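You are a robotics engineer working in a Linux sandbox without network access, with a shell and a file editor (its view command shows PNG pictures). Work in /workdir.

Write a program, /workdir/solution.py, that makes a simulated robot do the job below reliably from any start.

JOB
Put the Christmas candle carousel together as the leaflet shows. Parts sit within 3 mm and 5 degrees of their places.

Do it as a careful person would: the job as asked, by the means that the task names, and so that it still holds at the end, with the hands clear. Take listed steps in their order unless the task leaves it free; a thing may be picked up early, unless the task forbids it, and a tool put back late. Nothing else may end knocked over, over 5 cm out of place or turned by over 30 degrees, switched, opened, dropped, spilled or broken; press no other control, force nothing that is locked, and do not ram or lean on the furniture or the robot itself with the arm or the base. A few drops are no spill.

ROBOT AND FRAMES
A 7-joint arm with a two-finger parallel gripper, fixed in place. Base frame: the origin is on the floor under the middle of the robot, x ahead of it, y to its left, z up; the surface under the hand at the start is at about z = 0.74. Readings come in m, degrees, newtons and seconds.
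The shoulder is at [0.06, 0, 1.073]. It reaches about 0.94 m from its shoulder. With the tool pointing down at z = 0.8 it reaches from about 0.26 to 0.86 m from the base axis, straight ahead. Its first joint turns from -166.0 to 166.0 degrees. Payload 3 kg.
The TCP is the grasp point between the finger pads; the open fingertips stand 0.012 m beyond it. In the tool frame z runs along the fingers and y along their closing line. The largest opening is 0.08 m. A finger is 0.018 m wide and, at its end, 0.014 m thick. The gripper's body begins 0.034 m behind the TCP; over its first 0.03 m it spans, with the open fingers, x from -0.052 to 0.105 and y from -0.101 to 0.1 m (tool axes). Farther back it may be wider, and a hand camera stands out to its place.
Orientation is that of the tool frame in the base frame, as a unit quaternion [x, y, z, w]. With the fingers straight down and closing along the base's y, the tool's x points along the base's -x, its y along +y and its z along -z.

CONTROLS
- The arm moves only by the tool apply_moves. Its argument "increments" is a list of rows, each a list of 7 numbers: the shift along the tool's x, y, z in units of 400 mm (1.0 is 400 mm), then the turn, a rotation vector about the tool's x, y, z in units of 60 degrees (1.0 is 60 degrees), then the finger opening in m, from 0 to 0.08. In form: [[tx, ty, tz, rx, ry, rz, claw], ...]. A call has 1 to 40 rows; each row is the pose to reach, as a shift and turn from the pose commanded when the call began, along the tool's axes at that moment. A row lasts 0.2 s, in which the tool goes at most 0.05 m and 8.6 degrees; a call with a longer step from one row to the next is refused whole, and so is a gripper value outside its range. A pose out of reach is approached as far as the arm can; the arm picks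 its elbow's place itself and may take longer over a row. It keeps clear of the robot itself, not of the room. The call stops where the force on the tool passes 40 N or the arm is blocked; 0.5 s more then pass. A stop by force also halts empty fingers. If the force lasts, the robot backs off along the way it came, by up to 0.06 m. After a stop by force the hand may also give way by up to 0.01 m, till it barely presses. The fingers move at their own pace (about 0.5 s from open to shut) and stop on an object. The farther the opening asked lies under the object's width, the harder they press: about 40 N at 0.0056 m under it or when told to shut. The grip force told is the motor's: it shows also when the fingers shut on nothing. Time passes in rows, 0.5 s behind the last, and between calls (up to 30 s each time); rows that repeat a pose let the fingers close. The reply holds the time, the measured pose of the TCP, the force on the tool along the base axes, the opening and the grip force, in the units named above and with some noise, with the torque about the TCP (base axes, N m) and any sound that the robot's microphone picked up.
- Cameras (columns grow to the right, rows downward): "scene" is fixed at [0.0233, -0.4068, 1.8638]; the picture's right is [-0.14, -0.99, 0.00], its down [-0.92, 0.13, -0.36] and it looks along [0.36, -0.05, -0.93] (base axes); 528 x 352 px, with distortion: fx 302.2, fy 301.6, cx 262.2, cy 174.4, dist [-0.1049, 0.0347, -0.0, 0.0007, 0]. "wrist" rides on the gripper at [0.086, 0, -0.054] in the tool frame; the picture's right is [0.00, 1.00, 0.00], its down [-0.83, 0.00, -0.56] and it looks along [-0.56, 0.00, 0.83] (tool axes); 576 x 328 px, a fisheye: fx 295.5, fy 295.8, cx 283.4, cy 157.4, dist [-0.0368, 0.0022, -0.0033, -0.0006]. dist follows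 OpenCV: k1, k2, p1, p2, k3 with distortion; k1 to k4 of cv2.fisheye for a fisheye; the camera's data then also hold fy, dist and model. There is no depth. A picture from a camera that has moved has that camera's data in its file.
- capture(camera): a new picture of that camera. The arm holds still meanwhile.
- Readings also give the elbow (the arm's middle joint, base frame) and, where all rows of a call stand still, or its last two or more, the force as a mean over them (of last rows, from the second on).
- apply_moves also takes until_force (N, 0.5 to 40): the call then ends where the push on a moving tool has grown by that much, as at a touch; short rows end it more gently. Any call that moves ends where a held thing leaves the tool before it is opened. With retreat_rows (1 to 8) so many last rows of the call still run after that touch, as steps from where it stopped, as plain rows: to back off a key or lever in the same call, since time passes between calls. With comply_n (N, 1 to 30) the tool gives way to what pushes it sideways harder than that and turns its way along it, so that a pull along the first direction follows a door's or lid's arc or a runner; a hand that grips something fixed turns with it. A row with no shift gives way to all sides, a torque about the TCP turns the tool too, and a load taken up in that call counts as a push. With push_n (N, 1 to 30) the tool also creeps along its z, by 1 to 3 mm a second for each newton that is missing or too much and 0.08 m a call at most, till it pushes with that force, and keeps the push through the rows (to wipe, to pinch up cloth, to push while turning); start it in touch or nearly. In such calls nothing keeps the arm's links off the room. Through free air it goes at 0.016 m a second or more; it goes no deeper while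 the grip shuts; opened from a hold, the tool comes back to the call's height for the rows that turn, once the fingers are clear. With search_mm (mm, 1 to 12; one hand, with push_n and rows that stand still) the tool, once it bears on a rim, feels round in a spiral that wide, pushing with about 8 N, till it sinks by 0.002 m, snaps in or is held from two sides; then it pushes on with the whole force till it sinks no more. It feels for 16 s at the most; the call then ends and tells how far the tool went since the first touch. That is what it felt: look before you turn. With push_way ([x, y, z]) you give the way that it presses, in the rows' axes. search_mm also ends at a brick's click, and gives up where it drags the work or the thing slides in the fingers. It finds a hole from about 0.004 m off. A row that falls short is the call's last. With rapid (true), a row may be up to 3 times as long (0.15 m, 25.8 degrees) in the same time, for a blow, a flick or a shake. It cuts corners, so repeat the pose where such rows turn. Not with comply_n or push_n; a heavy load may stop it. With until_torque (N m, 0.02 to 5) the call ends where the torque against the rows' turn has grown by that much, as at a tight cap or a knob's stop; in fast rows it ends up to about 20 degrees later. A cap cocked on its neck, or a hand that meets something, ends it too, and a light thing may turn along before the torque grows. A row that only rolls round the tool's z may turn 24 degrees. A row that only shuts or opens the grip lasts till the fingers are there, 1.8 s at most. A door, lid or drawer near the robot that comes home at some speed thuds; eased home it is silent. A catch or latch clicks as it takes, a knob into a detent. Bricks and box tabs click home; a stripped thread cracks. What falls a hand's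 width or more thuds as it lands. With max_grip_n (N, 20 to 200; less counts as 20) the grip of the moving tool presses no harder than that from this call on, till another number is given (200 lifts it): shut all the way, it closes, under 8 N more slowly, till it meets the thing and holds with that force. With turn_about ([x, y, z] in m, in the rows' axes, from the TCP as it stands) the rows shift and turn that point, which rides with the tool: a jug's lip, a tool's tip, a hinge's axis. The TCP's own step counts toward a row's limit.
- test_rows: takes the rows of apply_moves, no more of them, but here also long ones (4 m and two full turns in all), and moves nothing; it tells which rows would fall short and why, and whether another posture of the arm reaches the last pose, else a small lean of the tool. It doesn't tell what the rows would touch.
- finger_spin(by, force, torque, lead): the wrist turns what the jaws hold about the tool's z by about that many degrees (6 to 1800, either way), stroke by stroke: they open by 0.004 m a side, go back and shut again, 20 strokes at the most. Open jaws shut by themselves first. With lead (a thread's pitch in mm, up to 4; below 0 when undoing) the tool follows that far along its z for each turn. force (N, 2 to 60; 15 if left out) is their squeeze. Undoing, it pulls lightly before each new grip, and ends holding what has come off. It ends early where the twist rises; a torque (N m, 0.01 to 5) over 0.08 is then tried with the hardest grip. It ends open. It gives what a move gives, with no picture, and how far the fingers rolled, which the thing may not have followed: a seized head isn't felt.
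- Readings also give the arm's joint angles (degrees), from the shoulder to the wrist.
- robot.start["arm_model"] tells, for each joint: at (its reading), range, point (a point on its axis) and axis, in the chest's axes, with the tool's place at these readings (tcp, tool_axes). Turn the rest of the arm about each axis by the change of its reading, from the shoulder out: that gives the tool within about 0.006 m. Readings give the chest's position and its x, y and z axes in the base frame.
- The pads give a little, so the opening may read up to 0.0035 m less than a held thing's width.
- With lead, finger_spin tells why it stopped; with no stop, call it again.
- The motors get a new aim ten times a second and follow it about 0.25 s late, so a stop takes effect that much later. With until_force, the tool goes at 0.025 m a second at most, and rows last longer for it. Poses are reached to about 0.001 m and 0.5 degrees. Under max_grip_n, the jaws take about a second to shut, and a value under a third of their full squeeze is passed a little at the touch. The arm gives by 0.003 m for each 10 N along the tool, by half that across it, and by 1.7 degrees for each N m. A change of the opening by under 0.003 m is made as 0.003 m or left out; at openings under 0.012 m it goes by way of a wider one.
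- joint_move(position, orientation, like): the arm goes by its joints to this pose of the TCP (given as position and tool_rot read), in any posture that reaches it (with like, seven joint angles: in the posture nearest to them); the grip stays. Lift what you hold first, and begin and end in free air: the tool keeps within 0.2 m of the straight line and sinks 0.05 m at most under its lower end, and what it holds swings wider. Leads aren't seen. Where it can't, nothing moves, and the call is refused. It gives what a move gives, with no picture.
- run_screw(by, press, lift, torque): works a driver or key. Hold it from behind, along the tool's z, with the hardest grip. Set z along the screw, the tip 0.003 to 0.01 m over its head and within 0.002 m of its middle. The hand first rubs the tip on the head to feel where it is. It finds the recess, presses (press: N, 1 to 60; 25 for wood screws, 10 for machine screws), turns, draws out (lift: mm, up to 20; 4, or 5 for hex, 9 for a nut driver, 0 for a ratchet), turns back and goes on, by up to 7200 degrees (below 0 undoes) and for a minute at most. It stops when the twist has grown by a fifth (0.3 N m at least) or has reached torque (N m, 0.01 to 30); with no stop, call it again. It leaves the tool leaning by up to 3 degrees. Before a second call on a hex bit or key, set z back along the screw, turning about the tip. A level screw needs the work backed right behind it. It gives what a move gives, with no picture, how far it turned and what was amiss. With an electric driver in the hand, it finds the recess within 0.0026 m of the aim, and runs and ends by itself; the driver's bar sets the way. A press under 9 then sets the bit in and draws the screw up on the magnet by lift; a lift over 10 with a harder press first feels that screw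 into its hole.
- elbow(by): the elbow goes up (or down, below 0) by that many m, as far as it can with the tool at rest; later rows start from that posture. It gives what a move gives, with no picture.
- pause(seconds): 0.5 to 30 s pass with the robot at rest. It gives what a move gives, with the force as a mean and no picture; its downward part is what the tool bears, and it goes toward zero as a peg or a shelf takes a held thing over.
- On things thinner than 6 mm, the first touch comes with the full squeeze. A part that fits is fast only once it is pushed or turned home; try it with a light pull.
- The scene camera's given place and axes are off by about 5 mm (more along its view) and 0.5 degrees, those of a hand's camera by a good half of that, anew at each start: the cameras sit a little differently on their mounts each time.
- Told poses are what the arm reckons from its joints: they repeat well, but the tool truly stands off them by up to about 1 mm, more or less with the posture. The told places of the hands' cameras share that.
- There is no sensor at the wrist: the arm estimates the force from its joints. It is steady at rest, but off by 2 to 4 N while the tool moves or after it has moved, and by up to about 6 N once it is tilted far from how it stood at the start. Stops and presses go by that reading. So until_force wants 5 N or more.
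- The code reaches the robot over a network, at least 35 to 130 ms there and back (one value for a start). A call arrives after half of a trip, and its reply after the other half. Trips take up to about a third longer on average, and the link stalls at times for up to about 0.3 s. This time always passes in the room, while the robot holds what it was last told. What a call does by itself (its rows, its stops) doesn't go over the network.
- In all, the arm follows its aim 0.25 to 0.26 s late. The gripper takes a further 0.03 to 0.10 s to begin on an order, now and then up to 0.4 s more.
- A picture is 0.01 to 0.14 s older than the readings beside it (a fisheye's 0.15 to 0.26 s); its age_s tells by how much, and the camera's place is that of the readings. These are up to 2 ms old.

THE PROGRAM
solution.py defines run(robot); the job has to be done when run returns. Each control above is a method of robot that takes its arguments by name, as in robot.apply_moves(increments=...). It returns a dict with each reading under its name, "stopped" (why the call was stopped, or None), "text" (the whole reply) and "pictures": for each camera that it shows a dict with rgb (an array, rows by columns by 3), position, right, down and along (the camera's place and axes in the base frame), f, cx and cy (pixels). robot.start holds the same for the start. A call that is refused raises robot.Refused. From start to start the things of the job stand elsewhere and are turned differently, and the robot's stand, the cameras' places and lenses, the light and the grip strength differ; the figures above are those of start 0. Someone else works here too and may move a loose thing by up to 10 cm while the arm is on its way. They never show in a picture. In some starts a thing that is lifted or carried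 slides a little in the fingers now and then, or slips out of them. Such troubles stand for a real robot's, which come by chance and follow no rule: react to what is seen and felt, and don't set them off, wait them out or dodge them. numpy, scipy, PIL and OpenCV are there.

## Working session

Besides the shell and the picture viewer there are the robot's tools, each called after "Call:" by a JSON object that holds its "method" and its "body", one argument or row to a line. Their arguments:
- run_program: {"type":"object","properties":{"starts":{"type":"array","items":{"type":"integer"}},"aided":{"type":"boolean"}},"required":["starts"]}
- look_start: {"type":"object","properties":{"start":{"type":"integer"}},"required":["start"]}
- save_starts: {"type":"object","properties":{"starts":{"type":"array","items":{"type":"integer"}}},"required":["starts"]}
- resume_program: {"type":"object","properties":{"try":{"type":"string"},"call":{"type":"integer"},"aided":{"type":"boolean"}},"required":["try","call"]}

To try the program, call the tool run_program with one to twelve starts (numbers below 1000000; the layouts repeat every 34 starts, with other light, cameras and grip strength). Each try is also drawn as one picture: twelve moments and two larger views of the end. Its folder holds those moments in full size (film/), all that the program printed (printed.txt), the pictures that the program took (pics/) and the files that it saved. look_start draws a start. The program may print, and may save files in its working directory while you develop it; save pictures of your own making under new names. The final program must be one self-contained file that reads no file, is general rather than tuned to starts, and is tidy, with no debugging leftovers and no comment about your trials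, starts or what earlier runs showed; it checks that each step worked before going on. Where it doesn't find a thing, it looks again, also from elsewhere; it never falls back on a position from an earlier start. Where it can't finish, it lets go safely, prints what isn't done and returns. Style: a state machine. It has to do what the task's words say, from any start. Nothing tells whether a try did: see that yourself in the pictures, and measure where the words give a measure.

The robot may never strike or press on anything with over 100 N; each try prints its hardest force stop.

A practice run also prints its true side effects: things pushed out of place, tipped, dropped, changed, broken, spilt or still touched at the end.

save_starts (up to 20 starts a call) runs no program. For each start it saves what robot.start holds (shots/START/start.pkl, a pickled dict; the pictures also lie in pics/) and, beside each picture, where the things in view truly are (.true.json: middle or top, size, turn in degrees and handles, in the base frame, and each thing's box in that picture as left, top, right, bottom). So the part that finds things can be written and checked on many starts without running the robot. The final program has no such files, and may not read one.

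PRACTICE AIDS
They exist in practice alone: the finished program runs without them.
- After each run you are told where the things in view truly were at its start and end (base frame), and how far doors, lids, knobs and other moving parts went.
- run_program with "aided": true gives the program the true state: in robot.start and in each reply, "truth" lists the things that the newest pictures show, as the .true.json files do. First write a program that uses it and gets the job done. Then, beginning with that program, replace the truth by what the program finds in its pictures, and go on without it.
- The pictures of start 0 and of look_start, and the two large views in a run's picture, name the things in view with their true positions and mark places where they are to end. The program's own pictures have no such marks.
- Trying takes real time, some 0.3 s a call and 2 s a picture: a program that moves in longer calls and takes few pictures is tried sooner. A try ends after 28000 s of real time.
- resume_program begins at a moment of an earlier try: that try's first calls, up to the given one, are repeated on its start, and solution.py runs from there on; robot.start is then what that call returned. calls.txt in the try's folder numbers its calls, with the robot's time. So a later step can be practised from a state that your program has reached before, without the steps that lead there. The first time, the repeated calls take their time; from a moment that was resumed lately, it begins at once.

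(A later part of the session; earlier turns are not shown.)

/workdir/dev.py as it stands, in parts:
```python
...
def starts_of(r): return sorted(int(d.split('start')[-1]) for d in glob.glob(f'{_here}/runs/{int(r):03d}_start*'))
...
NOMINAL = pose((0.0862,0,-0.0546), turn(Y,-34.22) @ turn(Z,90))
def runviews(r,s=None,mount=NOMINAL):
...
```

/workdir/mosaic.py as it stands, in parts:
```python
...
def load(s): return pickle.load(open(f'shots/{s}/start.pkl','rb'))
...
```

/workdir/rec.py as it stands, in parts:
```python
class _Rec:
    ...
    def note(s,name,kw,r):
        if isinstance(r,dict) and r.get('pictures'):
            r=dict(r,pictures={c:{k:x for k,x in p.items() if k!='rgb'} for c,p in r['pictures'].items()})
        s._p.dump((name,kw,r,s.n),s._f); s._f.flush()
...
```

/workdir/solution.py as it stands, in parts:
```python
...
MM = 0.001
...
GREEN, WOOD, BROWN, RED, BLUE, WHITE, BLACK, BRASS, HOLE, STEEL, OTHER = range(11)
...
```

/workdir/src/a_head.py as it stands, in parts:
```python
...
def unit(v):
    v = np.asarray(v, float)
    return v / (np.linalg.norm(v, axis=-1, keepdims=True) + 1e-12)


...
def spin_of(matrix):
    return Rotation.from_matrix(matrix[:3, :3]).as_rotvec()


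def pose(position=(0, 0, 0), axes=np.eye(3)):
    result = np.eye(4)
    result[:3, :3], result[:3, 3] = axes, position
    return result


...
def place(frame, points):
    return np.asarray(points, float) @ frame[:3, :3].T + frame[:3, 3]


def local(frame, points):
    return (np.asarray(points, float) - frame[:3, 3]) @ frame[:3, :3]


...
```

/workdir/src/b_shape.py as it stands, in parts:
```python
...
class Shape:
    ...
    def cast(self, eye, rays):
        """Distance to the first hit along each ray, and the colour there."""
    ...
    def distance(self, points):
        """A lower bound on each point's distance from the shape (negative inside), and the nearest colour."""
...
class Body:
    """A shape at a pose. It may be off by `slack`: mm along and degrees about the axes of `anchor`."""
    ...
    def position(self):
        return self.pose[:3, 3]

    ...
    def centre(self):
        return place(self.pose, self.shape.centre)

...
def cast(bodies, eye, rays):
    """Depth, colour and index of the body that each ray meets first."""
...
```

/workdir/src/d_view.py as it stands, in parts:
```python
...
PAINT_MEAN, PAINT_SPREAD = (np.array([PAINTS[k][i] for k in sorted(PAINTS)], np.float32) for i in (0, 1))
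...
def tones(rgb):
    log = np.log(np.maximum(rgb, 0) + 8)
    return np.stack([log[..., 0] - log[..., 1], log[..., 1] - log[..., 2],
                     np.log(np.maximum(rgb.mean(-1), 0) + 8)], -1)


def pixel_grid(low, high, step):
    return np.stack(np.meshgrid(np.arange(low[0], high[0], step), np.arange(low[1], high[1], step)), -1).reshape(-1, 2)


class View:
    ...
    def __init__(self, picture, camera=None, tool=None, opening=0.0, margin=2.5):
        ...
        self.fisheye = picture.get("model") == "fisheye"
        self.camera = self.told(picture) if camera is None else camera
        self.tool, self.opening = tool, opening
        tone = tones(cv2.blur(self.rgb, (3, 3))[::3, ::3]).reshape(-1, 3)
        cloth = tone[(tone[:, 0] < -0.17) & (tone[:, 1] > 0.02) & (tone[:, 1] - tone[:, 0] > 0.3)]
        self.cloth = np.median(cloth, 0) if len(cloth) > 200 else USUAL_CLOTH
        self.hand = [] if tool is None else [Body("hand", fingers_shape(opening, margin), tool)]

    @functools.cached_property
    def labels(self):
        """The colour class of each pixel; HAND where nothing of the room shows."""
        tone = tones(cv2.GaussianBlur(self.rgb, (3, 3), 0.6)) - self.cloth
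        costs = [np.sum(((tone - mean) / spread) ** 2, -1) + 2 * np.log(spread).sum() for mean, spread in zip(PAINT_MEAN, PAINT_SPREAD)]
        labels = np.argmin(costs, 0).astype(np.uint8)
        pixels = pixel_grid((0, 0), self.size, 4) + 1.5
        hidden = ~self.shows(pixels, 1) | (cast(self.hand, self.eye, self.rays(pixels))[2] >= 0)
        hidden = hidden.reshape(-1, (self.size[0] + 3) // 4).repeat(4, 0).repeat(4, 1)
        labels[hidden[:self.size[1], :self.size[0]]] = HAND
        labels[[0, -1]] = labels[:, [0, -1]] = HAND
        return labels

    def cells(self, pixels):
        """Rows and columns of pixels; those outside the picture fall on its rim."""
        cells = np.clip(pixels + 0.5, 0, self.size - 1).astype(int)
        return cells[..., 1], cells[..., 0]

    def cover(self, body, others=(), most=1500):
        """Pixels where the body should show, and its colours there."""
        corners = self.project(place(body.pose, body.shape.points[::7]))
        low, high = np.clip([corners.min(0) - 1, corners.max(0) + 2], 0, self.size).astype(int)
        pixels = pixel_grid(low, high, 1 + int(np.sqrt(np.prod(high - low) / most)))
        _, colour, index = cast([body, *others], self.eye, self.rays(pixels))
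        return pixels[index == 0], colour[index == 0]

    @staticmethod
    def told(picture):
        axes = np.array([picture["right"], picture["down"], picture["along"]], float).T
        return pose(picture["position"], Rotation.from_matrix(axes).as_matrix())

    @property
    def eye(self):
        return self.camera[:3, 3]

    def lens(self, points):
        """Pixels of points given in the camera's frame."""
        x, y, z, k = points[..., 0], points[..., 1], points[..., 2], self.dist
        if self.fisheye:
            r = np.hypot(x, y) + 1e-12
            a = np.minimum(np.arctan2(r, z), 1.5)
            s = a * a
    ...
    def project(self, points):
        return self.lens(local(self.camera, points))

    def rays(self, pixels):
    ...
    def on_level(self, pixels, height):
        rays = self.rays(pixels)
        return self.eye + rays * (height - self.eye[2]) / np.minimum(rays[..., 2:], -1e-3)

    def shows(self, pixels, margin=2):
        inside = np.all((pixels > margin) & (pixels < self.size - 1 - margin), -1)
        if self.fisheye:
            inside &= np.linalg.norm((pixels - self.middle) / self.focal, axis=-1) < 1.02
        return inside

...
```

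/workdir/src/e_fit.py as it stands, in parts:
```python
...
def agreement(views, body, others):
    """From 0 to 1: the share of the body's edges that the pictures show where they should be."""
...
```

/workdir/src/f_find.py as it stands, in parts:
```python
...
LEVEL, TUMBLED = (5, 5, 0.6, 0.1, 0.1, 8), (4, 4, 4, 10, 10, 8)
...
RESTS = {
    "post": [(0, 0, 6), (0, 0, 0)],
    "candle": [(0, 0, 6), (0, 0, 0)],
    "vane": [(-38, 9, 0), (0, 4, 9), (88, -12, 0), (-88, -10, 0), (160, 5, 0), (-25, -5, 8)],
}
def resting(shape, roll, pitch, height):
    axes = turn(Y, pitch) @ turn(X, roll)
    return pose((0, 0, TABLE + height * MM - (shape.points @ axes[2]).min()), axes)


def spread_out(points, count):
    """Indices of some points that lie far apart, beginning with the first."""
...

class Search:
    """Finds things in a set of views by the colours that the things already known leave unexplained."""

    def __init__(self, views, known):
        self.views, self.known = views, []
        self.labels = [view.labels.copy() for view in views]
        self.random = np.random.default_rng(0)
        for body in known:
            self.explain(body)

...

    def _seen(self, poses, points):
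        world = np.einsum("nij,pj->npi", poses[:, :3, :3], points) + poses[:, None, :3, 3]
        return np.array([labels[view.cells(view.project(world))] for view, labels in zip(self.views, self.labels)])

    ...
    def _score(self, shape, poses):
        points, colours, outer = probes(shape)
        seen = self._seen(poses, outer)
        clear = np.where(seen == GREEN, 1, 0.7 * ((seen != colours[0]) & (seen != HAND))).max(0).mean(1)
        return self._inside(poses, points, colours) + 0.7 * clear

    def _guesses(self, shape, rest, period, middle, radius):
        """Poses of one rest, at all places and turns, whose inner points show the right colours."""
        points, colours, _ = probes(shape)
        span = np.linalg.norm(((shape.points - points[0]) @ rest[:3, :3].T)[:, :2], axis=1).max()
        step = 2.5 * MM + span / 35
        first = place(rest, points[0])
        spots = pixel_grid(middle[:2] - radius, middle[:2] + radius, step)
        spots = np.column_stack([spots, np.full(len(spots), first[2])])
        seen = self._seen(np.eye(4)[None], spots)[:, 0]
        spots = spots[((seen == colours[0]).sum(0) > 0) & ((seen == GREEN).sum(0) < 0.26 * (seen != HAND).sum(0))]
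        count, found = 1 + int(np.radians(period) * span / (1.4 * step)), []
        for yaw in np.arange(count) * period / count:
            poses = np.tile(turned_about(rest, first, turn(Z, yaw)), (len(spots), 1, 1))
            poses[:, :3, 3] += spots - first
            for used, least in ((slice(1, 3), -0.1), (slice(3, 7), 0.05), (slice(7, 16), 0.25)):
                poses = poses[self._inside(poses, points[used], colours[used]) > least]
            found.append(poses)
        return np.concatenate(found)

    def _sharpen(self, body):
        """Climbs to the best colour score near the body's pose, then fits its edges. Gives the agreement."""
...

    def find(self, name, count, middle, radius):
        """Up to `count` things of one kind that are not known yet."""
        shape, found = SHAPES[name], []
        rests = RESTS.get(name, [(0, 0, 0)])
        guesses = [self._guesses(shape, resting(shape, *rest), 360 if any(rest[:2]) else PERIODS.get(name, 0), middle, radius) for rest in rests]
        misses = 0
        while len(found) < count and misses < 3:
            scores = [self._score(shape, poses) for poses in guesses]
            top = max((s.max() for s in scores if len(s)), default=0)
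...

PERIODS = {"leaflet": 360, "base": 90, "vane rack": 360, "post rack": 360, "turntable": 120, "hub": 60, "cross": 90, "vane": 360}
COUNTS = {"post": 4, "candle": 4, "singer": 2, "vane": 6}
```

View /workdir/tmp/a.png

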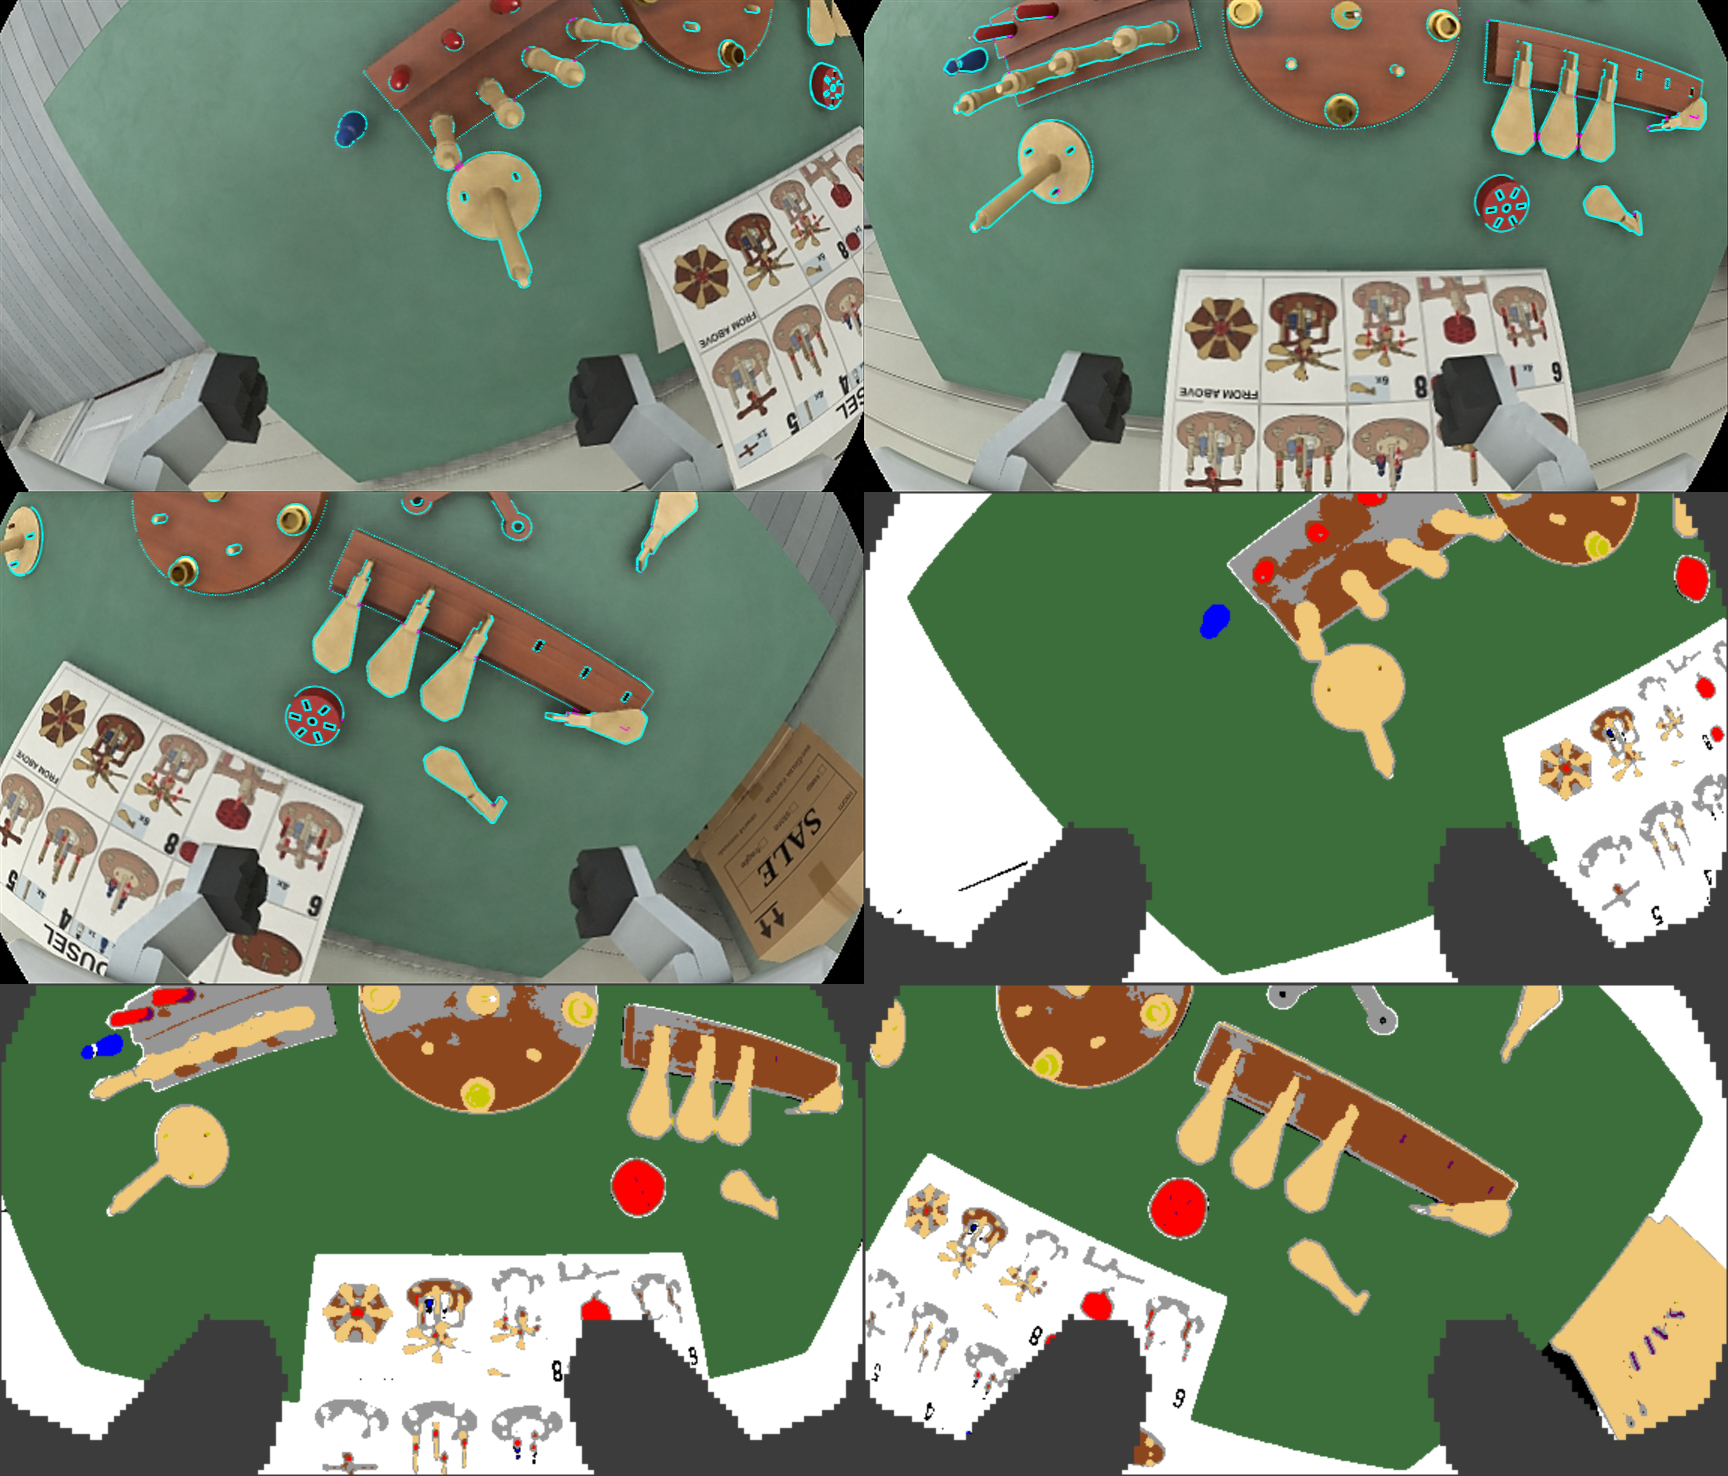

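```bash
cd /workdir && cat > ed.py <<'E'
def sub(f,a,b):
    f='/workdir/src/'+f if '/' not in f else f
    s=open(f).read(); assert s.count(a)>=1,('missing',f,a); assert s.count(a)==1,('ambiguous',f,a); open(f,'w').write(s.replace(a,b,1))
def cut(f,a,b,new):
    """replace from marker a up to (not including) marker b"""
    f='/workdir/src/'+f if '/' not in f else f
    s=open(f).read(); assert s.count(a)==1,(s.count(a),a); i=s.index(a); j=len(s) if b is None else s.index(b,i+1); open(f,'w').write(s[:i]+new+s[j:])
E
python3 - <<'E'
from ed import *
cut('f_find.py','@functools.cache','class Search','''@functools.cache
def probes(shape):
    """Points inside a shape with their colours, and points just outside it. Of the leaflet only the foot tells its place."""
    high = np.minimum(shape.high, (0.06, 1, 0.06)) if shape is SHAPES["leaflet"] else shape.high
    margin = 4 * MM + shape.radius / 40
    points = np.random.default_rng(0).uniform(shape.low - 2 * margin, high + 2 * margin, (60000, 3))
    gaps, colours = shape.distance(points)
    inner = np.flatnonzero((gaps < -0.15 * margin) & (gaps > -2 * margin) & (colours < HOLE))
    inner = inner[np.argsort(np.linalg.norm(points[inner] - points[inner].mean(0), axis=1) + 5 * gaps[inner])]
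    chosen = list(inner[spread_out(points[inner], 36)])
    for colour in set(colours[inner]) - {colours[inner[0]]}:
        rare = inner[colours[inner] == colour]
        chosen += list(rare[spread_out(points[rare], 6)])
    outer = points[(gaps > margin) & (gaps < 1.4 * margin)]
    return points[chosen], colours[chosen], outer[spread_out(outer, 36)]


def table_top(views):
    """Corners of the part of the table cloth that the views show."""
    spots = np.insert(pixel_grid((-1.5, -1.5), (1.495, 1.495), 0.01), 2, TABLE, 1)
    green = np.any([view.labels[view.cells(view.project(spots))] == GREEN for view in views], 0)
    green = cv2.morphologyEx(green.reshape(300, 300).astype(np.uint8), cv2.MORPH_OPEN, np.ones((5, 5), np.uint8))
    _, patches = cv2.connectedComponents(cv2.dilate(green, np.ones((15, 15), np.uint8)))
    largest = np.bincount(patches.ravel(), green.ravel()).argmax()
    return cv2.boxPoints(cv2.minAreaRect(spots[((patches == largest) & (green > 0)).ravel(), :2].astype(np.float32)))


def inset(corners, points):
    """How far points lie within a rectangle, seen from above."""
    inward = unit(np.roll(corners, -1, 0) - corners)
    return (np.asarray(points)[..., :2] @ inward.T - np.sum(corners * inward, 1)).min(-1)


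''')
cut('f_find.py','    def __init__(self, views, known)','    def _seen','''    def __init__(self, views, known, table):
        self.views, self.known, self.table = views, [], table
        self.labels = [view.labels.copy() for view in views]
        self.random = np.random.default_rng(0)
        for body in known:
            self.explain(body)

    def explain(self, body):
        self.known.append(body)
        for view, labels in zip(self.views, self.labels):
            pixels, colours = view.cover(body, most=1e9)
            cells = view.cells(pixels)
            labels[cells] = np.where(labels[cells] == colours, OTHER, labels[cells])

''')
sub('f_find.py','''np.einsum("nij,pj->npi", poses[:, :3, :3], points) + poses[:, None, :3, 3]''','''points @ poses[:, :3, :3].transpose(0, 2, 1) + poses[:, None, :3, 3]''')
sub('f_find.py','rest, period, middle, radius):','rest, period):')
sub('f_find.py','''        spots = pixel_grid(middle[:2] - radius, middle[:2] + radius, step)
        spots = np.column_stack([spots, np.full(len(spots), first[2])])
''','''        spots = np.insert(pixel_grid(self.table.min(0), self.table.max(0), step), 2, first[2], 1)
        spots = spots[inset(self.table, spots) > 0]
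''')
sub('f_find.py','''        count, found = 1 +''','''        for body in self.known:
            spots = spots[body.shape.distance(local(body.pose, spots))[0] > 0]
        count, found = 1 +''')
cut('f_find.py','    def find(self','PERIODS =','''    def find(self, name, count):
        """Up to `count` things of one kind that are not known yet."""
        shape, rests = SHAPES[name], RESTS.get(name, [(0, 0, 0)])
        guesses = [self._guesses(shape, resting(shape, *rest), 360 if any(rest[:2]) else PERIODS.get(name, 0)) for rest in rests]
        poses, ways = np.concatenate(guesses), np.repeat(range(len(rests)), [len(guess) for guess in guesses])
        centres = poses[:, :3, :3] @ shape.centre + poses[:, :3, 3]
        scores = np.concatenate([self._score(shape, part) for part in np.array_split(poses, 1 + len(poses) // 2000)])
        found, misses = [], 0
        while len(found) < count and misses < 4 and scores.max(initial=0) > 0.8:
            gaps, top = np.linalg.norm(centres - centres[scores.argmax()], axis=1), scores.max()
            rivals = np.flatnonzero((gaps < 0.02) & (scores > top - 0.3))
            rivals = rivals[np.argsort(-scores[rivals])]
            quality, best = 0.45, None
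            notes = []
            for index in rivals[np.sort(np.unique(ways[rivals], return_index=True)[1])]:
                body = Body(name, shape, poses[index], TUMBLED if any(rests[ways[index]][:2]) else LEVEL)
                result = self._sharpen(body)
                notes.append(round(float(result), 2))
                if result > quality:
                    quality, best = result, body
                if quality > 0.8:
                    break
            scores[gaps < 0.012] = 0
            if best is None:
                print('   miss', name, body.centre.round(3), top, notes)
                misses += 1
            else:
                best.note = (len(poses), round(float(top), 2), notes)
                found.append(best)
                self.explain(best)
                stale = (gaps < 2 * shape.radius) & (scores > 0.8)
                scores[stale] = self._score(shape, poses[stale])
        return found


''')
sub('d_view.py','zip(PAINT_MEAN, PAINT_SPREAD)]','zip(PAINT_MEAN[:HOLE], PAINT_SPREAD)]')
E
cat > tmp/t4.py <<'E'
import sys; sys.path.insert(0,'/workdir')
from dev import *
r=int(sys.argv[1])
for s in list(map(int,sys.argv[2:])) or starts_of(r):
    vs=runviews(r,s)[1:9]; t0=time.time(); S=Search(vs,[],table_top(vs)); print('start',s,end=': ')
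    for n in SHAPES:
        t0=time.time(); F=S.find(n,COUNTS.get(n,1))
        print(n,[max(b.note[2]) for b in F],'MISSING'*(len(F)<COUNTS.get(n,1)),f'{time.time()-t0:.0f}s',end=' ')
    print()
    for b in F: print('    ',b.centre.round(3),Rotation.from_matrix(b.pose[:3,:3]).as_euler('ZYX',degrees=True).round(),b.note)
    pickle.dump([(b.name,b.pose) for b in S.known],open(f'tmp/world{r}_{s}.pkl','wb'))
E
timeout 550 python3 tmp/t4.py 11
```

```text
start 0:    miss leaflet [ 0.614 -0.838  0.87 ] 1.3762962962962961 [0.09]
   miss leaflet [ 0.602 -0.835  0.869] 1.3180555555555553 [0.09]
   miss leaflet [ 0.615 -0.82   0.872] 1.3035185185185185 [0.11]
   miss leaflet [ 0.638 -0.82   0.87 ] 1.3011111111111109 [0.11]
leaflet [] MISSING 6s base [0.65]  1s vane rack [0.88]  1s post rack [0.74]  1s turntable [0.68]  2s hub [0.92]  1s cross [0.88]  0s post [0.7, 0.75, 0.7, 0.68]  2s candle [0.76, 0.74, 0.82, 0.79]  1s singer [0.88, 0.74]  0s    miss snowman [ 0.788 -0.738  0.766] 1.08 [0.09]
   miss snowman [ 0.409 -0.817  0.767] 1.0796428571428571 [0.06]
   miss snowman [ 0.668 -0.831  0.767] 1.0593650793650795 [0.05]
   miss snowman [ 0.376 -0.761  0.765] 1.0548809523809524 [0.14]
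snowman [] MISSING 2s    miss vane [0.815 0.131 0.734] 1.2558333333333334 [0.19, 0.22, 0.03, 0.23, 0.23]
   miss vane [0.822 0.124 0.735] 1.2523148148148149 [0.21, 0.18, 0.07, 0.17, 0.21, 0.24]
   miss vane [0.813 0.132 0.74 ] 1.2346296296296297 [0.13, 0.11, 0.16, 0.21, 0.21]
   miss vane [0.845 0.099 0.737] 1.2269444444444444 [0.21, 0.24, 0.11, 0.22, 0.14, 0.23]
vane [0.92, 0.9, 0.92, 0.91, 0.91] MISSING 28s 
     [ 0.748 -0.262  0.74 ] [-110.    9.  -37.] (516068, 1.42, [0.53, 0.92])
     [ 0.735 -0.04   0.741] [-84.  10. -37.] (516068, 1.4, [0.51, 0.9])
     [ 0.206 -0.366  0.739] [-154.   10.  -38.] (516068, 1.32, [0.92])
     [ 0.709 -0.427  0.739] [-89.   9. -37.] (516068, 1.29, [0.91])
     [ 0.3   -0.255  0.739] [-22.   8. -38.] (516068, 1.26, [0.36, 0.91])
start 1:    miss leaflet [0.817 0.702 0.87 ] 1.3007407407407405 [0.08]
   miss leaflet [0.802 0.657 0.869] 1.2893518518518519 [0.11]
   miss leaflet [0.832 0.663 0.87 ] 1.2773148148148148 [0.11]
leaflet [0.52]  10s base [0.49]  1s vane rack [0.59]  1s post rack [0.54]  0s turntable [0.59]  1s hub [0.66]  0s cross [0.73]  0s post [0.67, 0.58, 0.68, 0.58]  2s candle [0.56, 0.66, 0.64, 0.69]  1s singer [0.6, 0.52]  0s snowman [0.72]  0s vane [0.72, 0.74, 0.64, 0.64, 0.79, 0.84]  11s 
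     [0.204 0.779 0.752] [108.  10. -37.] (133613, 1.5, [0.41, 0.37, 0.72, 0.7])
     [0.422 0.705 0.746] [ 23.  10. -39.] (133613, 1.43, [0.74, 0.55])
     [0.464 0.522 0.752] [-45.   8. -40.] (133613, 1.42, [0.54, 0.38, 0.64, 0.23, 0.27])
     [0.589 0.432 0.752] [-66.   6. -41.] (133613, 1.39, [0.4, 0.4, 0.64, 0.31, 0.33])
     [0.341 0.567 0.765] [45.  4.  3.] (133613, 1.38, [0.79, 0.36, 0.21, 0.23, 0.55, 0.21])
     [0.099 0.462 0.753] [-158.    8.  -36.] (133613, 1.36, [0.39, 0.36, 0.84])
start 2:    miss leaflet [0.684 0.74  0.869] 1.309537037037037 [0.12]
   miss leaflet [0.749 0.709 0.87 ] 1.3030555555555554 [0.1]
   miss leaflet [0.874 0.705 0.871] 1.2962037037037035 [0.1]
   miss leaflet [0.742 0.693 0.869] 1.292037037037037 [0.08]
leaflet [] MISSING 4s base [0.8]  1s vane rack [0.64]  1s post rack [0.74]  1s turntable [0.78]  2s hub [0.95]  0s cross [0.91]  1s post [0.81, 0.85, 0.8, 0.82]  2s candle [0.78, 0.84, 0.88, 0.9]  1s singer [0.92, 0.88]  0s snowman [0.93]  1s vane [0.76, 0.87, 0.92, 0.82, 0.85, 0.82]  36s 
     [0.12  0.712 0.756] [157.  -4. -20.] (625007, 1.51, [0.49, 0.33, 0.66, 0.76, 0.48])
     [0.311 0.533 0.763] [45.  3.  2.] (625007, 1.46, [0.87])
     [0.266 0.744 0.748] [-66.   8. -40.] (625007, 1.46, [0.51, 0.46, 0.92])
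     [0.235 0.61  0.762] [45.  4.  1.] (625007, 1.42, [0.82])
     [0.273 0.572 0.762] [45.  3.  2.] (625007, 1.4, [0.85])
     [0.008 0.536 0.747] [-142.   10.  -37.] (625007, 1.36, [0.35, 0.38, 0.82])
start 3:    miss leaflet [0.671 0.774 0.871] 1.2986111111111112 [0.12]
   miss leaflet [0.739 0.687 0.871] 1.2973148148148146 [0.06]
leaflet [0.5]  10s base [0.56]  1s vane rack [0.64]  1s post rack [0.57]  0s turntable [0.66]  1s hub [0.64]  0s cross [0.7]  0s post [0.7, 0.6, 0.62, 0.72]  2s candle [0.72, 0.69, 0.69, 0.66]  1s singer [0.79, 0.62]  0s snowman [0.6]  0s vane [0.88, 0.71, 0.67, 0.77, 0.82, 0.8]  10s 
     [-0.024  0.582  0.753] [ 62.   9. -39.] (94357, 1.39, [0.88])
     [0.009 0.461 0.757] [-53.   8. -38.] (94357, 1.38, [0.62, 0.71, 0.51, 0.7, 0.61, 0.4])
     [0.201 0.307 0.761] [-74.   8. -35.] (94357, 1.38, [0.28, 0.61, 0.29, 0.67, 0.66, 0.56])
     [0.539 0.458 0.756] [-55.   9. -39.] (94357, 1.34, [0.77, 0.77, 0.39, 0.32, 0.34])
     [0.329 0.585 0.769] [54.  3.  0.] (94357, 1.34, [0.82])
     [0.372 0.553 0.769] [54.  4.  1.] (94357, 1.31, [0.8])
start 5:    miss leaflet [0.792 0.592 0.871] 1.3464814814814814 [0.13]
leaflet [0.86]  11s base [0.75]  1s vane rack [0.73]  1s post rack [0.69]  0s turntable [0.64]  1s hub [0.86]  0s cross [0.78]  0s post [0.81, 0.81, 0.79, 0.78]  2s candle [0.79, 0.83, 0.87, 0.85]  1s singer [0.85, 0.87]  0s    miss snowman [0.067 0.93  0.765] 1.1155158730158727 [0.1]
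   miss snowman [0.663 0.85  0.768] 1.0948412698412697 [0.2]
   miss snowman [0.633 0.876 0.767] 1.0911507936507934 [0.21]
   miss snowman [0.633 0.876 0.767] 1.090079365079365 [0.21]
snowman [] MISSING 1s    miss vane [-0.065  0.812  0.737] 1.3824999999999998 [0.23, 0.23, 0.24, 0.2, 0.21, 0.24]
   miss vane [-0.054  0.806  0.743] 1.373888888888889 [0.25, 0.23, 0.25, 0.24, 0.23, 0.07]
   miss vane [-0.047  0.823  0.739] 1.373888888888889 [0.24, 0.24, 0.25, 0.21, 0.23, 0.24]
   miss vane [-0.076  0.794  0.738] 1.3624999999999998 [0.21, 0.2, 0.21, 0.16, 0.22, 0.21]
vane [0.88, 0.83, 0.85] MISSING 11s 
     [0.383 0.466 0.761] [45.  3.  1.] (121797, 1.43, [0.88])
     [0.24  0.317 0.748] [-59.   9. -39.] (121797, 1.42, [0.83])
     [0.102 0.603 0.748] [ 70.   3. -52.] (121797, 1.37, [0.85])
start 8:    miss leaflet [ 0.94  -0.127  0.871] 1.3462037037037038 [0.11]
   miss leaflet [ 0.933 -0.131  0.872] 1.336111111111111 [0.09]
   miss leaflet [ 0.965 -0.105  0.872] 1.329351851851852 [0.1]
   miss leaflet [ 0.902 -0.1    0.869] 1.3152777777777778 [0.18]
leaflet [] MISSING 5s base [0.74]  1s vane rack [0.81]  1s post rack [0.73]  1s turntable [0.7]  2s hub [0.93]  1s cross [0.91]  0s post [0.81, 0.8, 0.81, 0.82]  2s candle [0.87, 0.9, 0.89, 0.89]  1s singer [0.9, 0.94]  0s snowman [0.83]  1s vane [0.85, 0.87, 0.91, 0.89, 0.87, 0.93]  26s 
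     [0.739 0.252 0.751] [-105.    8.  -40.] (499727, 1.43, [0.43, 0.42, 0.85])
     [0.544 0.32  0.767] [ 0.  4. -1.] (499727, 1.37, [0.87])
     [0.355 0.484 0.753] [  6.   9. -40.] (499727, 1.35, [0.91])
     [0.66  0.155 0.752] [-16.   9. -40.] (499727, 1.34, [0.89])
     [0.599 0.481 0.752] [-162.    8.  -37.] (499727, 1.33, [0.87])
     [0.369 0.214 0.753] [-91.   7. -40.] (499727, 1.31, [0.93])
start 15: leaflet [0.57]  13s base [0.69]  1s vane rack [0.79]  1s post rack [0.72]  0s turntable [0.66]  1s hub [0.78]  0s cross [0.83]  0s post [0.78, 0.72, 0.72, 0.77]  2s candle [0.81, 0.81, 0.81, 0.82]  1s singer [0.83, 0.86]  0s snowman [0.82]  0s    miss vane [0.004 0.851 0.751] 1.281388888888889 [0.23, 0.21, 0.22, 0.24, 0.21, 0.23]
   miss vane [0.011 0.857 0.754] 1.2774074074074075 [0.2, 0.19, 0.25, 0.23, 0.23, 0.19]
   miss vane [0.007 0.858 0.749] 1.2642592592592592 [0.21, 0.18, 0.23, 0.22, 0.2, 0.23]
   miss vane [-0.013  0.835  0.75 ] 1.2641666666666667 [0.23, 0.24, 0.17, 0.2, 0.16, 0.25]
vane [0.77, 0.78, 0.86, 0.82, 0.83] MISSING 13s 
     [0.261 0.485 0.751] [139.   9. -38.] (163951, 1.49, [0.31, 0.36, 0.77, 0.72])
     [0.233 0.36  0.749] [158.   8. -38.] (163951, 1.47, [0.32, 0.39, 0.78, 0.71])
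     [0.4   0.618 0.765] [47.  3.  1.] (163951, 1.43, [0.86])
     [0.546 0.472 0.752] [-58.   9. -40.] (163951, 1.39, [0.45, 0.82])
     [0.148 0.759 0.75 ] [-136.    8.  -36.] (163951, 1.3, [0.83])
start 25:    miss leaflet [0.93  0.755 0.87 ] 1.2762962962962963 [0.11]
   miss leaflet [0.844 0.482 0.87 ] 1.2758333333333334 [0.06]
leaflet [0.48]  9s base [0.72]  1s vane rack [0.77]  1s post rack [0.7]  1s turntable [0.81]  1s hub [0.87]  0s cross [0.84]  1s post [0.74, 0.83, 0.72, 0.79]  1s candle [0.84, 0.83, 0.88, 0.87]  1s singer [0.88, 0.92]  0s snowman [0.79]  0s    miss vane [0.084 0.8   0.754] 1.3822222222222222 [0.24, 0.26, 0.26, 0.26, 0.24, 0.26]
vane [0.87, 0.92, 0.92, 0.91, 0.91, 0.87]  8s 
     [0.462 0.303 0.749] [ 90.   7. -37.] (79696, 1.45, [0.35, 0.26, 0.87])
     [0.408 0.657 0.764] [45.  3.  1.] (79696, 1.43, [0.92])
     [0.408 0.821 0.75 ] [-135.    9.  -38.] (79696, 1.43, [0.92])
     [0.485 0.58  0.764] [45.  3.  1.] (79696, 1.42, [0.91])
     [0.557 0.647 0.75 ] [-57.   8. -39.] (79696, 1.42, [0.56, 0.91])
     [0.578 0.321 0.748] [-52.  10. -38.] (79696, 1.38, [0.87])
```

```bash
cd /workdir && python3 - <<'E'
from ed import *
sub('f_find.py','''        self.random = np.random.default_rng(0)
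''','''        self.random = np.random.default_rng(0)
        for view, labels in zip(views, self.labels):
            pixels = pixel_grid((0, 0), view.size, 1)
            beyond = view.cells(pixels[inset(table, view.on_level(pixels, TABLE)) < 0.015])
            labels[beyond] = np.where(labels[beyond] == GREEN, GREEN, HAND)
''')
E
timeout 550 python3 tmp/t4.py 11 | grep -v '^     '
cat > tmp/t5.py <<'E'
import sys; sys.path.insert(0,'/workdir')
from dev import *
r=11
for s in starts_of(r):
    out=[]
    for sel in (slice(1,9),slice(1,-1),slice(9,-1)):
        vs=runviews(r,s)[sel]; t0=time.time()
        B=[Body(n,SHAPES[n],p,TUMBLED if n=='vane' else LEVEL) for n,p in pickle.load(open(f'tmp/world{r}_{s}.pkl','rb'))]
        for b in B:
            if b.name!='vane': b.pose[2,3]=TABLE+(.006 if b.name in('post','candle') else 0)
        use=[b for b in B if b.name not in('leaflet','post rack','vane rack')]
        D=fit(vs,use,B,(6,4,3,2,2),(4,4,4,.5,.5,.5))
        print(s,(D[:3,3]*1000).round(2),np.degrees(spin_of(D)).round(2),np.mean([agreement(vs,b,B) for b in use]).round(2),[round(float(b.position[2]-TABLE)*1000,1) for b in use if b.name in('base','turntable','hub','cross','snowman')],round(time.time()-t0))
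        if sel==slice(1,-1): pickle.dump((D,[(b.name,b.pose) for b in B]),open(f'tmp/cal{r}_{s}.pkl','wb'))
E
python3 tmp/t5.py
```

```text
start 0:    miss leaflet [ 0.614 -0.838  0.87 ] 1.3485185185185184 [0.09]
   miss leaflet [ 0.614 -0.838  0.87 ] 1.2800925925925926 [0.09]
   miss leaflet [ 0.614 -0.838  0.869] 1.2787037037037037 [0.09]
   miss leaflet [ 0.451 -0.686  0.871] 1.2771296296296295 [0.06]
leaflet [] MISSING 3s base [0.65]  1s vane rack [0.88]  1s post rack [0.74]  1s turntable [0.69]  1s hub [0.92]  1s cross [0.88]  0s post [0.7, 0.75, 0.7, 0.68]  2s candle [0.76, 0.74, 0.82, 0.8]  1s singer [0.88, 0.74]  0s    miss snowman [ 0.408 -0.818  0.767] 1.0796428571428571 [0.06]
   miss snowman [ 0.378 -0.76   0.764] 1.0548809523809524 [0.11]
   miss snowman [ 0.601 -0.557  0.765] 1.0507539682539684 [0.32]
   miss snowman [ 0.463 -0.786  0.766] 1.0481746031746029 [0.05]
snowman [] MISSING 1s    miss vane [ 0.372 -0.852  0.763] 1.1263888888888889 [0.03, 0.06, 0.09, 0.04, 0.04, 0.09]
   miss vane [ 0.375 -0.833  0.752] 1.119537037037037 [0.07, 0.06, 0.04, 0.04, 0.04]
vane [0.92, 0.9, 0.92, 0.91, 0.83, 0.91]  18s 
start 1: leaflet [0.51]  3s base [0.49]  1s vane rack [0.59]  1s post rack [0.54]  0s turntable [0.61]  1s hub [0.66]  0s cross [0.73]  0s post [0.67, 0.57, 0.68, 0.57]  2s candle [0.54, 0.66, 0.64, 0.68]  1s singer [0.6, 0.52]  0s snowman [0.72]  0s vane [0.72, 0.74, 0.64, 0.64, 0.79, 0.81]  7s 
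start 2:    miss leaflet [0.557 0.58  0.87 ] 1.2762037037037035 [0.03]
leaflet [0.58]  2s base [0.8]  1s vane rack [0.64]  1s post rack [0.74]  0s turntable [0.78]  1s hub [0.95]  0s cross [0.91]  0s post [0.81, 0.85, 0.8, 0.82]  1s candle [0.78, 0.83, 0.88, 0.9]  1s singer [0.92, 0.87]  0s snowman [0.93]  0s vane [0.75, 0.87, 0.92, 0.83, 0.85, 0.82]  11s 
start 3:    miss leaflet [0.765 0.665 0.87 ] 1.291759259259259 [0.15]
leaflet [0.5]  3s base [0.56]  1s vane rack [0.64]  1s post rack [0.57]  0s turntable [0.65]  1s hub [0.64]  0s cross [0.7]  0s post [0.7, 0.61, 0.62, 0.72]  2s candle [0.72, 0.69, 0.69, 0.66]  1s singer [0.79, 0.63]  0s snowman [0.6]  0s vane [0.88, 0.71, 0.67, 0.77, 0.82, 0.8]  7s 
start 5:    miss leaflet [0.791 0.591 0.872] 1.3464814814814814 [0.13]
leaflet [0.86]  3s base [0.75]  1s vane rack [0.73]  1s post rack [0.69]  0s turntable [0.64]  0s hub [0.86]  0s cross [0.78]  0s post [0.81, 0.81, 0.79, 0.78]  1s candle [0.79, 0.83, 0.87, 0.85]  1s singer [0.85, 0.87]  0s snowman [0.75]  0s vane [0.88, 0.83, 0.85, 0.77, 0.82, 0.83]  5s 
start 8:    miss leaflet [ 0.939 -0.126  0.871] 1.3154629629629628 [0.11]
   miss leaflet [ 0.904 -0.097  0.869] 1.3152777777777778 [0.18]
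   miss leaflet [ 0.91  -0.089  0.867] 1.314669312169312 [0.17]
   miss leaflet [ 0.932 -0.132  0.871] 1.3127777777777778 [0.1]
leaflet [] MISSING 2s base [0.74]  1s vane rack [0.81]  1s post rack [0.73]  1s turntable [0.7]  1s hub [0.93]  0s cross [0.91]  0s post [0.81, 0.8, 0.81, 0.82]  1s candle [0.87, 0.9, 0.89, 0.89]  1s singer [0.9, 0.94]  0s snowman [0.83]  1s vane [0.85, 0.87, 0.91, 0.89, 0.87, 0.93]  18s 
start 15: leaflet [0.57]  4s base [0.69]  1s vane rack [0.79]  1s post rack [0.72]  0s turntable [0.66]  1s hub [0.78]  0s cross [0.83]  0s post [0.78, 0.72, 0.72, 0.77]  2s candle [0.81, 0.81, 0.81, 0.82]  1s singer [0.83, 0.86]  0s snowman [0.82]  0s vane [0.77, 0.78, 0.86, 0.82, 0.83, 0.62]  5s 
start 25:    miss leaflet [0.797 0.477 0.871] 1.2418518518518518 [0.05]
leaflet [0.78]  2s base [0.72]  1s vane rack [0.77]  1s post rack [0.7]  0s turntable [0.81]  0s hub [0.87]  0s cross [0.84]  1s post [0.74, 0.83, 0.72, 0.79]  1s candle [0.84, 0.83, 0.88, 0.87]  1s singer [0.88, 0.92]  0s snowman [0.79]  0s vane [0.87, 0.92, 0.92, 0.91, 0.91, 0.87]  4s 
0 [ 2.92  0.16 -6.55] [ 0.05 -0.32  0.01] 0.84 [-0.1, 2.3, -1.1, -0.0] 3
0 [ 1.48 -1.75 -5.54] [-0.04 -0.29  0.11] 0.83 [-1.0, 0.1, -0.7, -1.3] 4
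0 [ 0.46 -1.34 -5.99] [ 0.05 -0.12 -0.12] 0.65 [-0.7, -0.5, -0.8, 0.0] 1
1 [3.2  2.85 1.84] [-0.25  0.16  0.12] 0.85 [0.5, 0.7, 0.3, -0.2, 0.4] 3
1 [2.14 2.16 1.66] [-0.3   0.15  0.21] 0.85 [1.0, 0.9, 0.1, -0.1, 0.7] 3
1 [1.76 1.81 1.86] [-0.32  0.16  0.32] 0.29 [0.6, 0.0, -0.4, 0.0, 0.0] 1
2 [ 2.65  0.05 -1.17] [-0.31  0.1  -0.21] 0.89 [0.5, 0.6, 0.6, 0.6, 0.5] 3
2 [ 2.   -0.78 -1.73] [-0.35  0.11 -0.17] 0.88 [1.6, 1.3, 1.6, 1.9, 1.9] 3
2 [ 2.22 -0.84 -0.61] [-0.23  0.03 -0.03] 0.31 [0.5, 0.0, -0.4, -0.6, 0.6] 1
3 [5.23 1.27 5.18] [-0.01  0.16 -0.14] 0.88 [1.2, 1.5, 0.6, 0.7, 1.0] 3
3 [3.89 0.4  4.77] [-0.09  0.13 -0.03] 0.86 [2.1, 1.4, 1.3, 0.9, 1.2] 3
3 [3.68 0.28 6.03] [ 0.03  0.14 -0.05] 0.23 [0.6, 0.0, 0.0, 0.0, 0.0] 1
5 [1.06 0.44 0.3 ] [0.32 0.06 0.13] 0.9 [-0.0, -1.7, 0.4, -0.5, -0.5] 3
5 [ 0.76  0.33 -0.7 ] [0.38 0.1  0.13] 0.89 [1.3, -1.1, 1.1, 1.3, 0.6] 3
5 [ 0.65  0.33 -0.13] [0.46 0.09 0.26] 0.21 [0.3, 0.0, -0.3, 0.0, 0.0] 0
8 [0.45 1.28 2.67] [-0.17  0.06 -0.15] 0.89 [0.1, -0.7, -1.2, 1.2, 0.2] 2
8 [-0.45  1.14  2.29] [-0.15  0.01 -0.07] 0.89 [0.6, 0.2, 0.6, 1.7, 0.8] 3
8 [-1.59  1.13  2.74] [-0.15  0.18  0.12] 0.19 [0.3, -0.2, 0.1, 0.0, 0.0] 0
15 [2.96 0.87 1.99] [-0.12 -0.04  0.06] 0.88 [0.4, 0.3, -0.1, -0.2, 0.1] 3
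15 [2.72 0.72 2.27] [-0.15 -0.04  0.06] 0.87 [-0.4, -0.9, -0.4, -0.7, -0.9] 4
15 [2.   0.56 2.21] [-0.18  0.1  -0.11] 0.75 [-0.4, -0.1, -0.6, 0.0, -0.7] 1
25 [ 1.07 -1.71  1.21] [ 0.38  0.09 -0.08] 0.89 [-0.0, -0.1, -0.3, 0.9, -0.2] 4
25 [ 0.45 -2.44  1.62] [ 0.41  0.09 -0.05] 0.88 [-0.2, -0.4, -0.2, 0.5, -0.5] 4
25 [ 0.25 -2.93  2.3 ] [ 0.35  0.1  -0.02] 0.56 [-0.7, 0.1, -0.6, -0.4, 0.0] 1
```

```bash
cd /workdir && cat > tmp/t6.py <<'E'
import sys; sys.path.insert(0,'/workdir')
from dev import *
r=11; A={}
for s in starts_of(r):
    D,B=pickle.load(open(f'tmp/cal{r}_{s}.pkl','rb')); B=[Body(n,SHAPES[n],p) for n,p in B]
    vs=runviews(r,s,NOMINAL@D)[1:-1]; T=table_top(vs); print(s,np.array([v.cloth for v in vs]).mean(0),np.array([v.cloth for v in vs]).std(0),np.linalg.norm(T-np.roll(T,1,0),axis=1)[:2])
    for v in vs:
        px=pixel_grid((0,0),v.size,1); d,c,i=cast(B+v.hand,v.eye,v.rays(px)); c=c.reshape(328,576).astype('u1'); i=i.reshape(328,576)
        k=np.ones((3,3),'u1'); ok=(cv2.erode(c,k)==cv2.dilate(c,k))&v.shows(px).reshape(328,576); t=tones(v.rgb)-v.cloth
        near=cv2.dilate((i>0).astype('u1')*(i<len(B)),np.ones((9,9),'u1'))>0
        for col in range(11):
            for bi in np.unique(i[ok&(c==col)]):
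                n=B[bi].name if 0<=bi<len(B) else 'table'; m=ok&(c==col)&(i==bi)&near
                A.setdefault((col,n),[]).append(t[m][::3])
names='GREEN WOOD BROWN RED BLUE WHITE BLACK BRASS HOLE STEEL OTHER'.split()
for k in sorted(A):
    a=np.vstack(A[k])
    if len(a)>5: print(names[k[0]],k[1],len(a),*np.percentile(a,[3,16,50,84,97],axis=0).T.round(2))
E
python3 tmp/t6.py
```

```text
0 [-0.2466  0.1279  4.6315] [0.0081 0.0064 0.0421] [1.4001 0.7637]
1 [-0.2712  0.1436  4.6629] [0.0041 0.0026 0.0657] [0.7707 1.4142]
2 [-0.2629  0.1537  4.7143] [0.0086 0.0063 0.0667] [0.7648 1.4228]
3 [-0.2633  0.1519  4.6557] [0.0084 0.0059 0.0657] [0.7707 1.4142]
5 [-0.2749  0.142   4.7118] [0.0093 0.0073 0.0748] [0.7637 1.4142]
8 [-0.2639  0.1435  4.6939] [0.0069 0.0061 0.0283] [1.4  0.75]
15 [-0.2163  0.1891  4.7474] [0.0067 0.0051 0.0516] [0.7637 1.4001]
25 [-0.2724  0.1614  4.7077] [0.01   0.0066 0.0635] [0.7778 1.4142]
GREEN table 165246 [-0.03 -0.01  0.02  0.08  0.27] [-0.05 -0.02  0.    0.03  0.08] [-0.55 -0.3  -0.13 -0.01  0.11]
WOOD base 1798 [0.37 0.39 0.44 0.49 0.54] [0.1  0.14 0.19 0.25 0.3 ] [-0.33 -0.1   0.18  0.49  0.57]
WOOD post 21909 [0.37 0.4  0.43 0.46 0.5 ] [0.12 0.16 0.21 0.24 0.29] [-0.38 -0.11  0.1   0.26  0.41]
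WOOD turntable 27189 [0.36 0.38 0.4  0.42 0.45] [0.1  0.13 0.17 0.23 0.29] [-0.07  0.14  0.38  0.48  0.55]
WOOD vane 53707 [0.36 0.38 0.4  0.41 0.43] [0.12 0.15 0.18 0.21 0.24] [0.05 0.36 0.43 0.5  0.55]
BROWN base 210168 [0.57 0.62 0.7  0.74 0.77] [-0.    0.04  0.12  0.18  0.23] [-0.32 -0.15 -0.06  0.06  0.15]
BROWN cross 12560 [0.6  0.65 0.7  0.75 0.78] [0.01 0.04 0.12 0.17 0.29] [-0.78 -0.15 -0.07  0.05  0.12]
BROWN post rack 58516 [0.36 0.64 0.71 0.76 0.8 ] [-0.02  0.05  0.13  0.19  0.26] [-0.68 -0.41 -0.26 -0.1   0.05]
BROWN turntable 149 [0.39 0.41 0.61 0.75 0.81] [0.11 0.15 0.26 0.47 0.63] [-0.94 -0.7  -0.27  0.45  0.53]
BROWN vane rack 83857 [0.36 0.67 0.73 0.76 0.78] [0.03 0.11 0.16 0.21 0.29] [-0.67 -0.43 -0.09 -0.01  0.07]
RED candle 9464 [1.17 1.35 1.47 1.54 1.62] [-0.18 -0.15 -0.08  0.03  0.17] [-1.1  -0.81 -0.55 -0.36 -0.22]
RED hub 10879 [0.83 0.94 1.13 1.24 1.32] [-0.16 -0.14 -0.11 -0.03  0.05] [-0.98 -0.69 -0.12  0.07  0.16]
BLUE singer 4323 [-0.26 -0.22 -0.17 -0.07  0.09] [-0.74 -0.7  -0.65 -0.56 -0.44] [-0.96 -0.76 -0.55 -0.34 -0.19]
WHITE leaflet 573 [0.23 0.26 0.27 0.42 0.66] [-0.12 -0.11 -0.1   0.02  0.2 ] [-0.53  0.    0.52  0.6   0.71]
WHITE snowman 1447 [0.19 0.22 0.24 0.26 0.27] [-0.14 -0.12 -0.1  -0.06 -0.02] [-0.28 -0.    0.27  0.53  0.65]
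BLACK snowman 706 [0.11 0.18 0.23 0.25 0.28] [-0.19 -0.17 -0.15 -0.11 -0.05] [-1.57 -1.22 -0.66 -0.34 -0.09]
BRASS base 19972 [0.36 0.41 0.46 0.64 0.81] [0.29 0.37 0.48 1.02 1.45] [-1.15 -0.72 -0.14  0.41  0.61]
HOLE cross 824 [0.06 0.1  0.3  0.7  1.06] [-0.09 -0.06  0.    0.25  0.61] [-1.58 -1.19 -0.7  -0.52 -0.39]
HOLE hub 520 [1.28 1.55 1.87 2.14 2.36] [-0.21 -0.18 -0.14 -0.06  0.03] [-2.03 -1.82 -1.52 -1.18 -0.86]
HOLE vane rack 250 [0.67 0.71 0.76 1.04 1.31] [0.07 0.12 0.18 0.43 0.77] [-1.69 -1.25 -0.28 -0.08  0.01]
STEEL base 1028 [0.25 0.35 0.52 0.65 0.74] [-0.14 -0.06  0.18  0.4   0.58] [-0.61 -0.49 -0.3   0.04  0.74]
OTHER singer 18 [0.38 0.39 0.41 0.43 0.43] [-0.05 -0.01  0.05  0.07  0.09] [-0.2  -0.14 -0.03  0.11  0.14]
```

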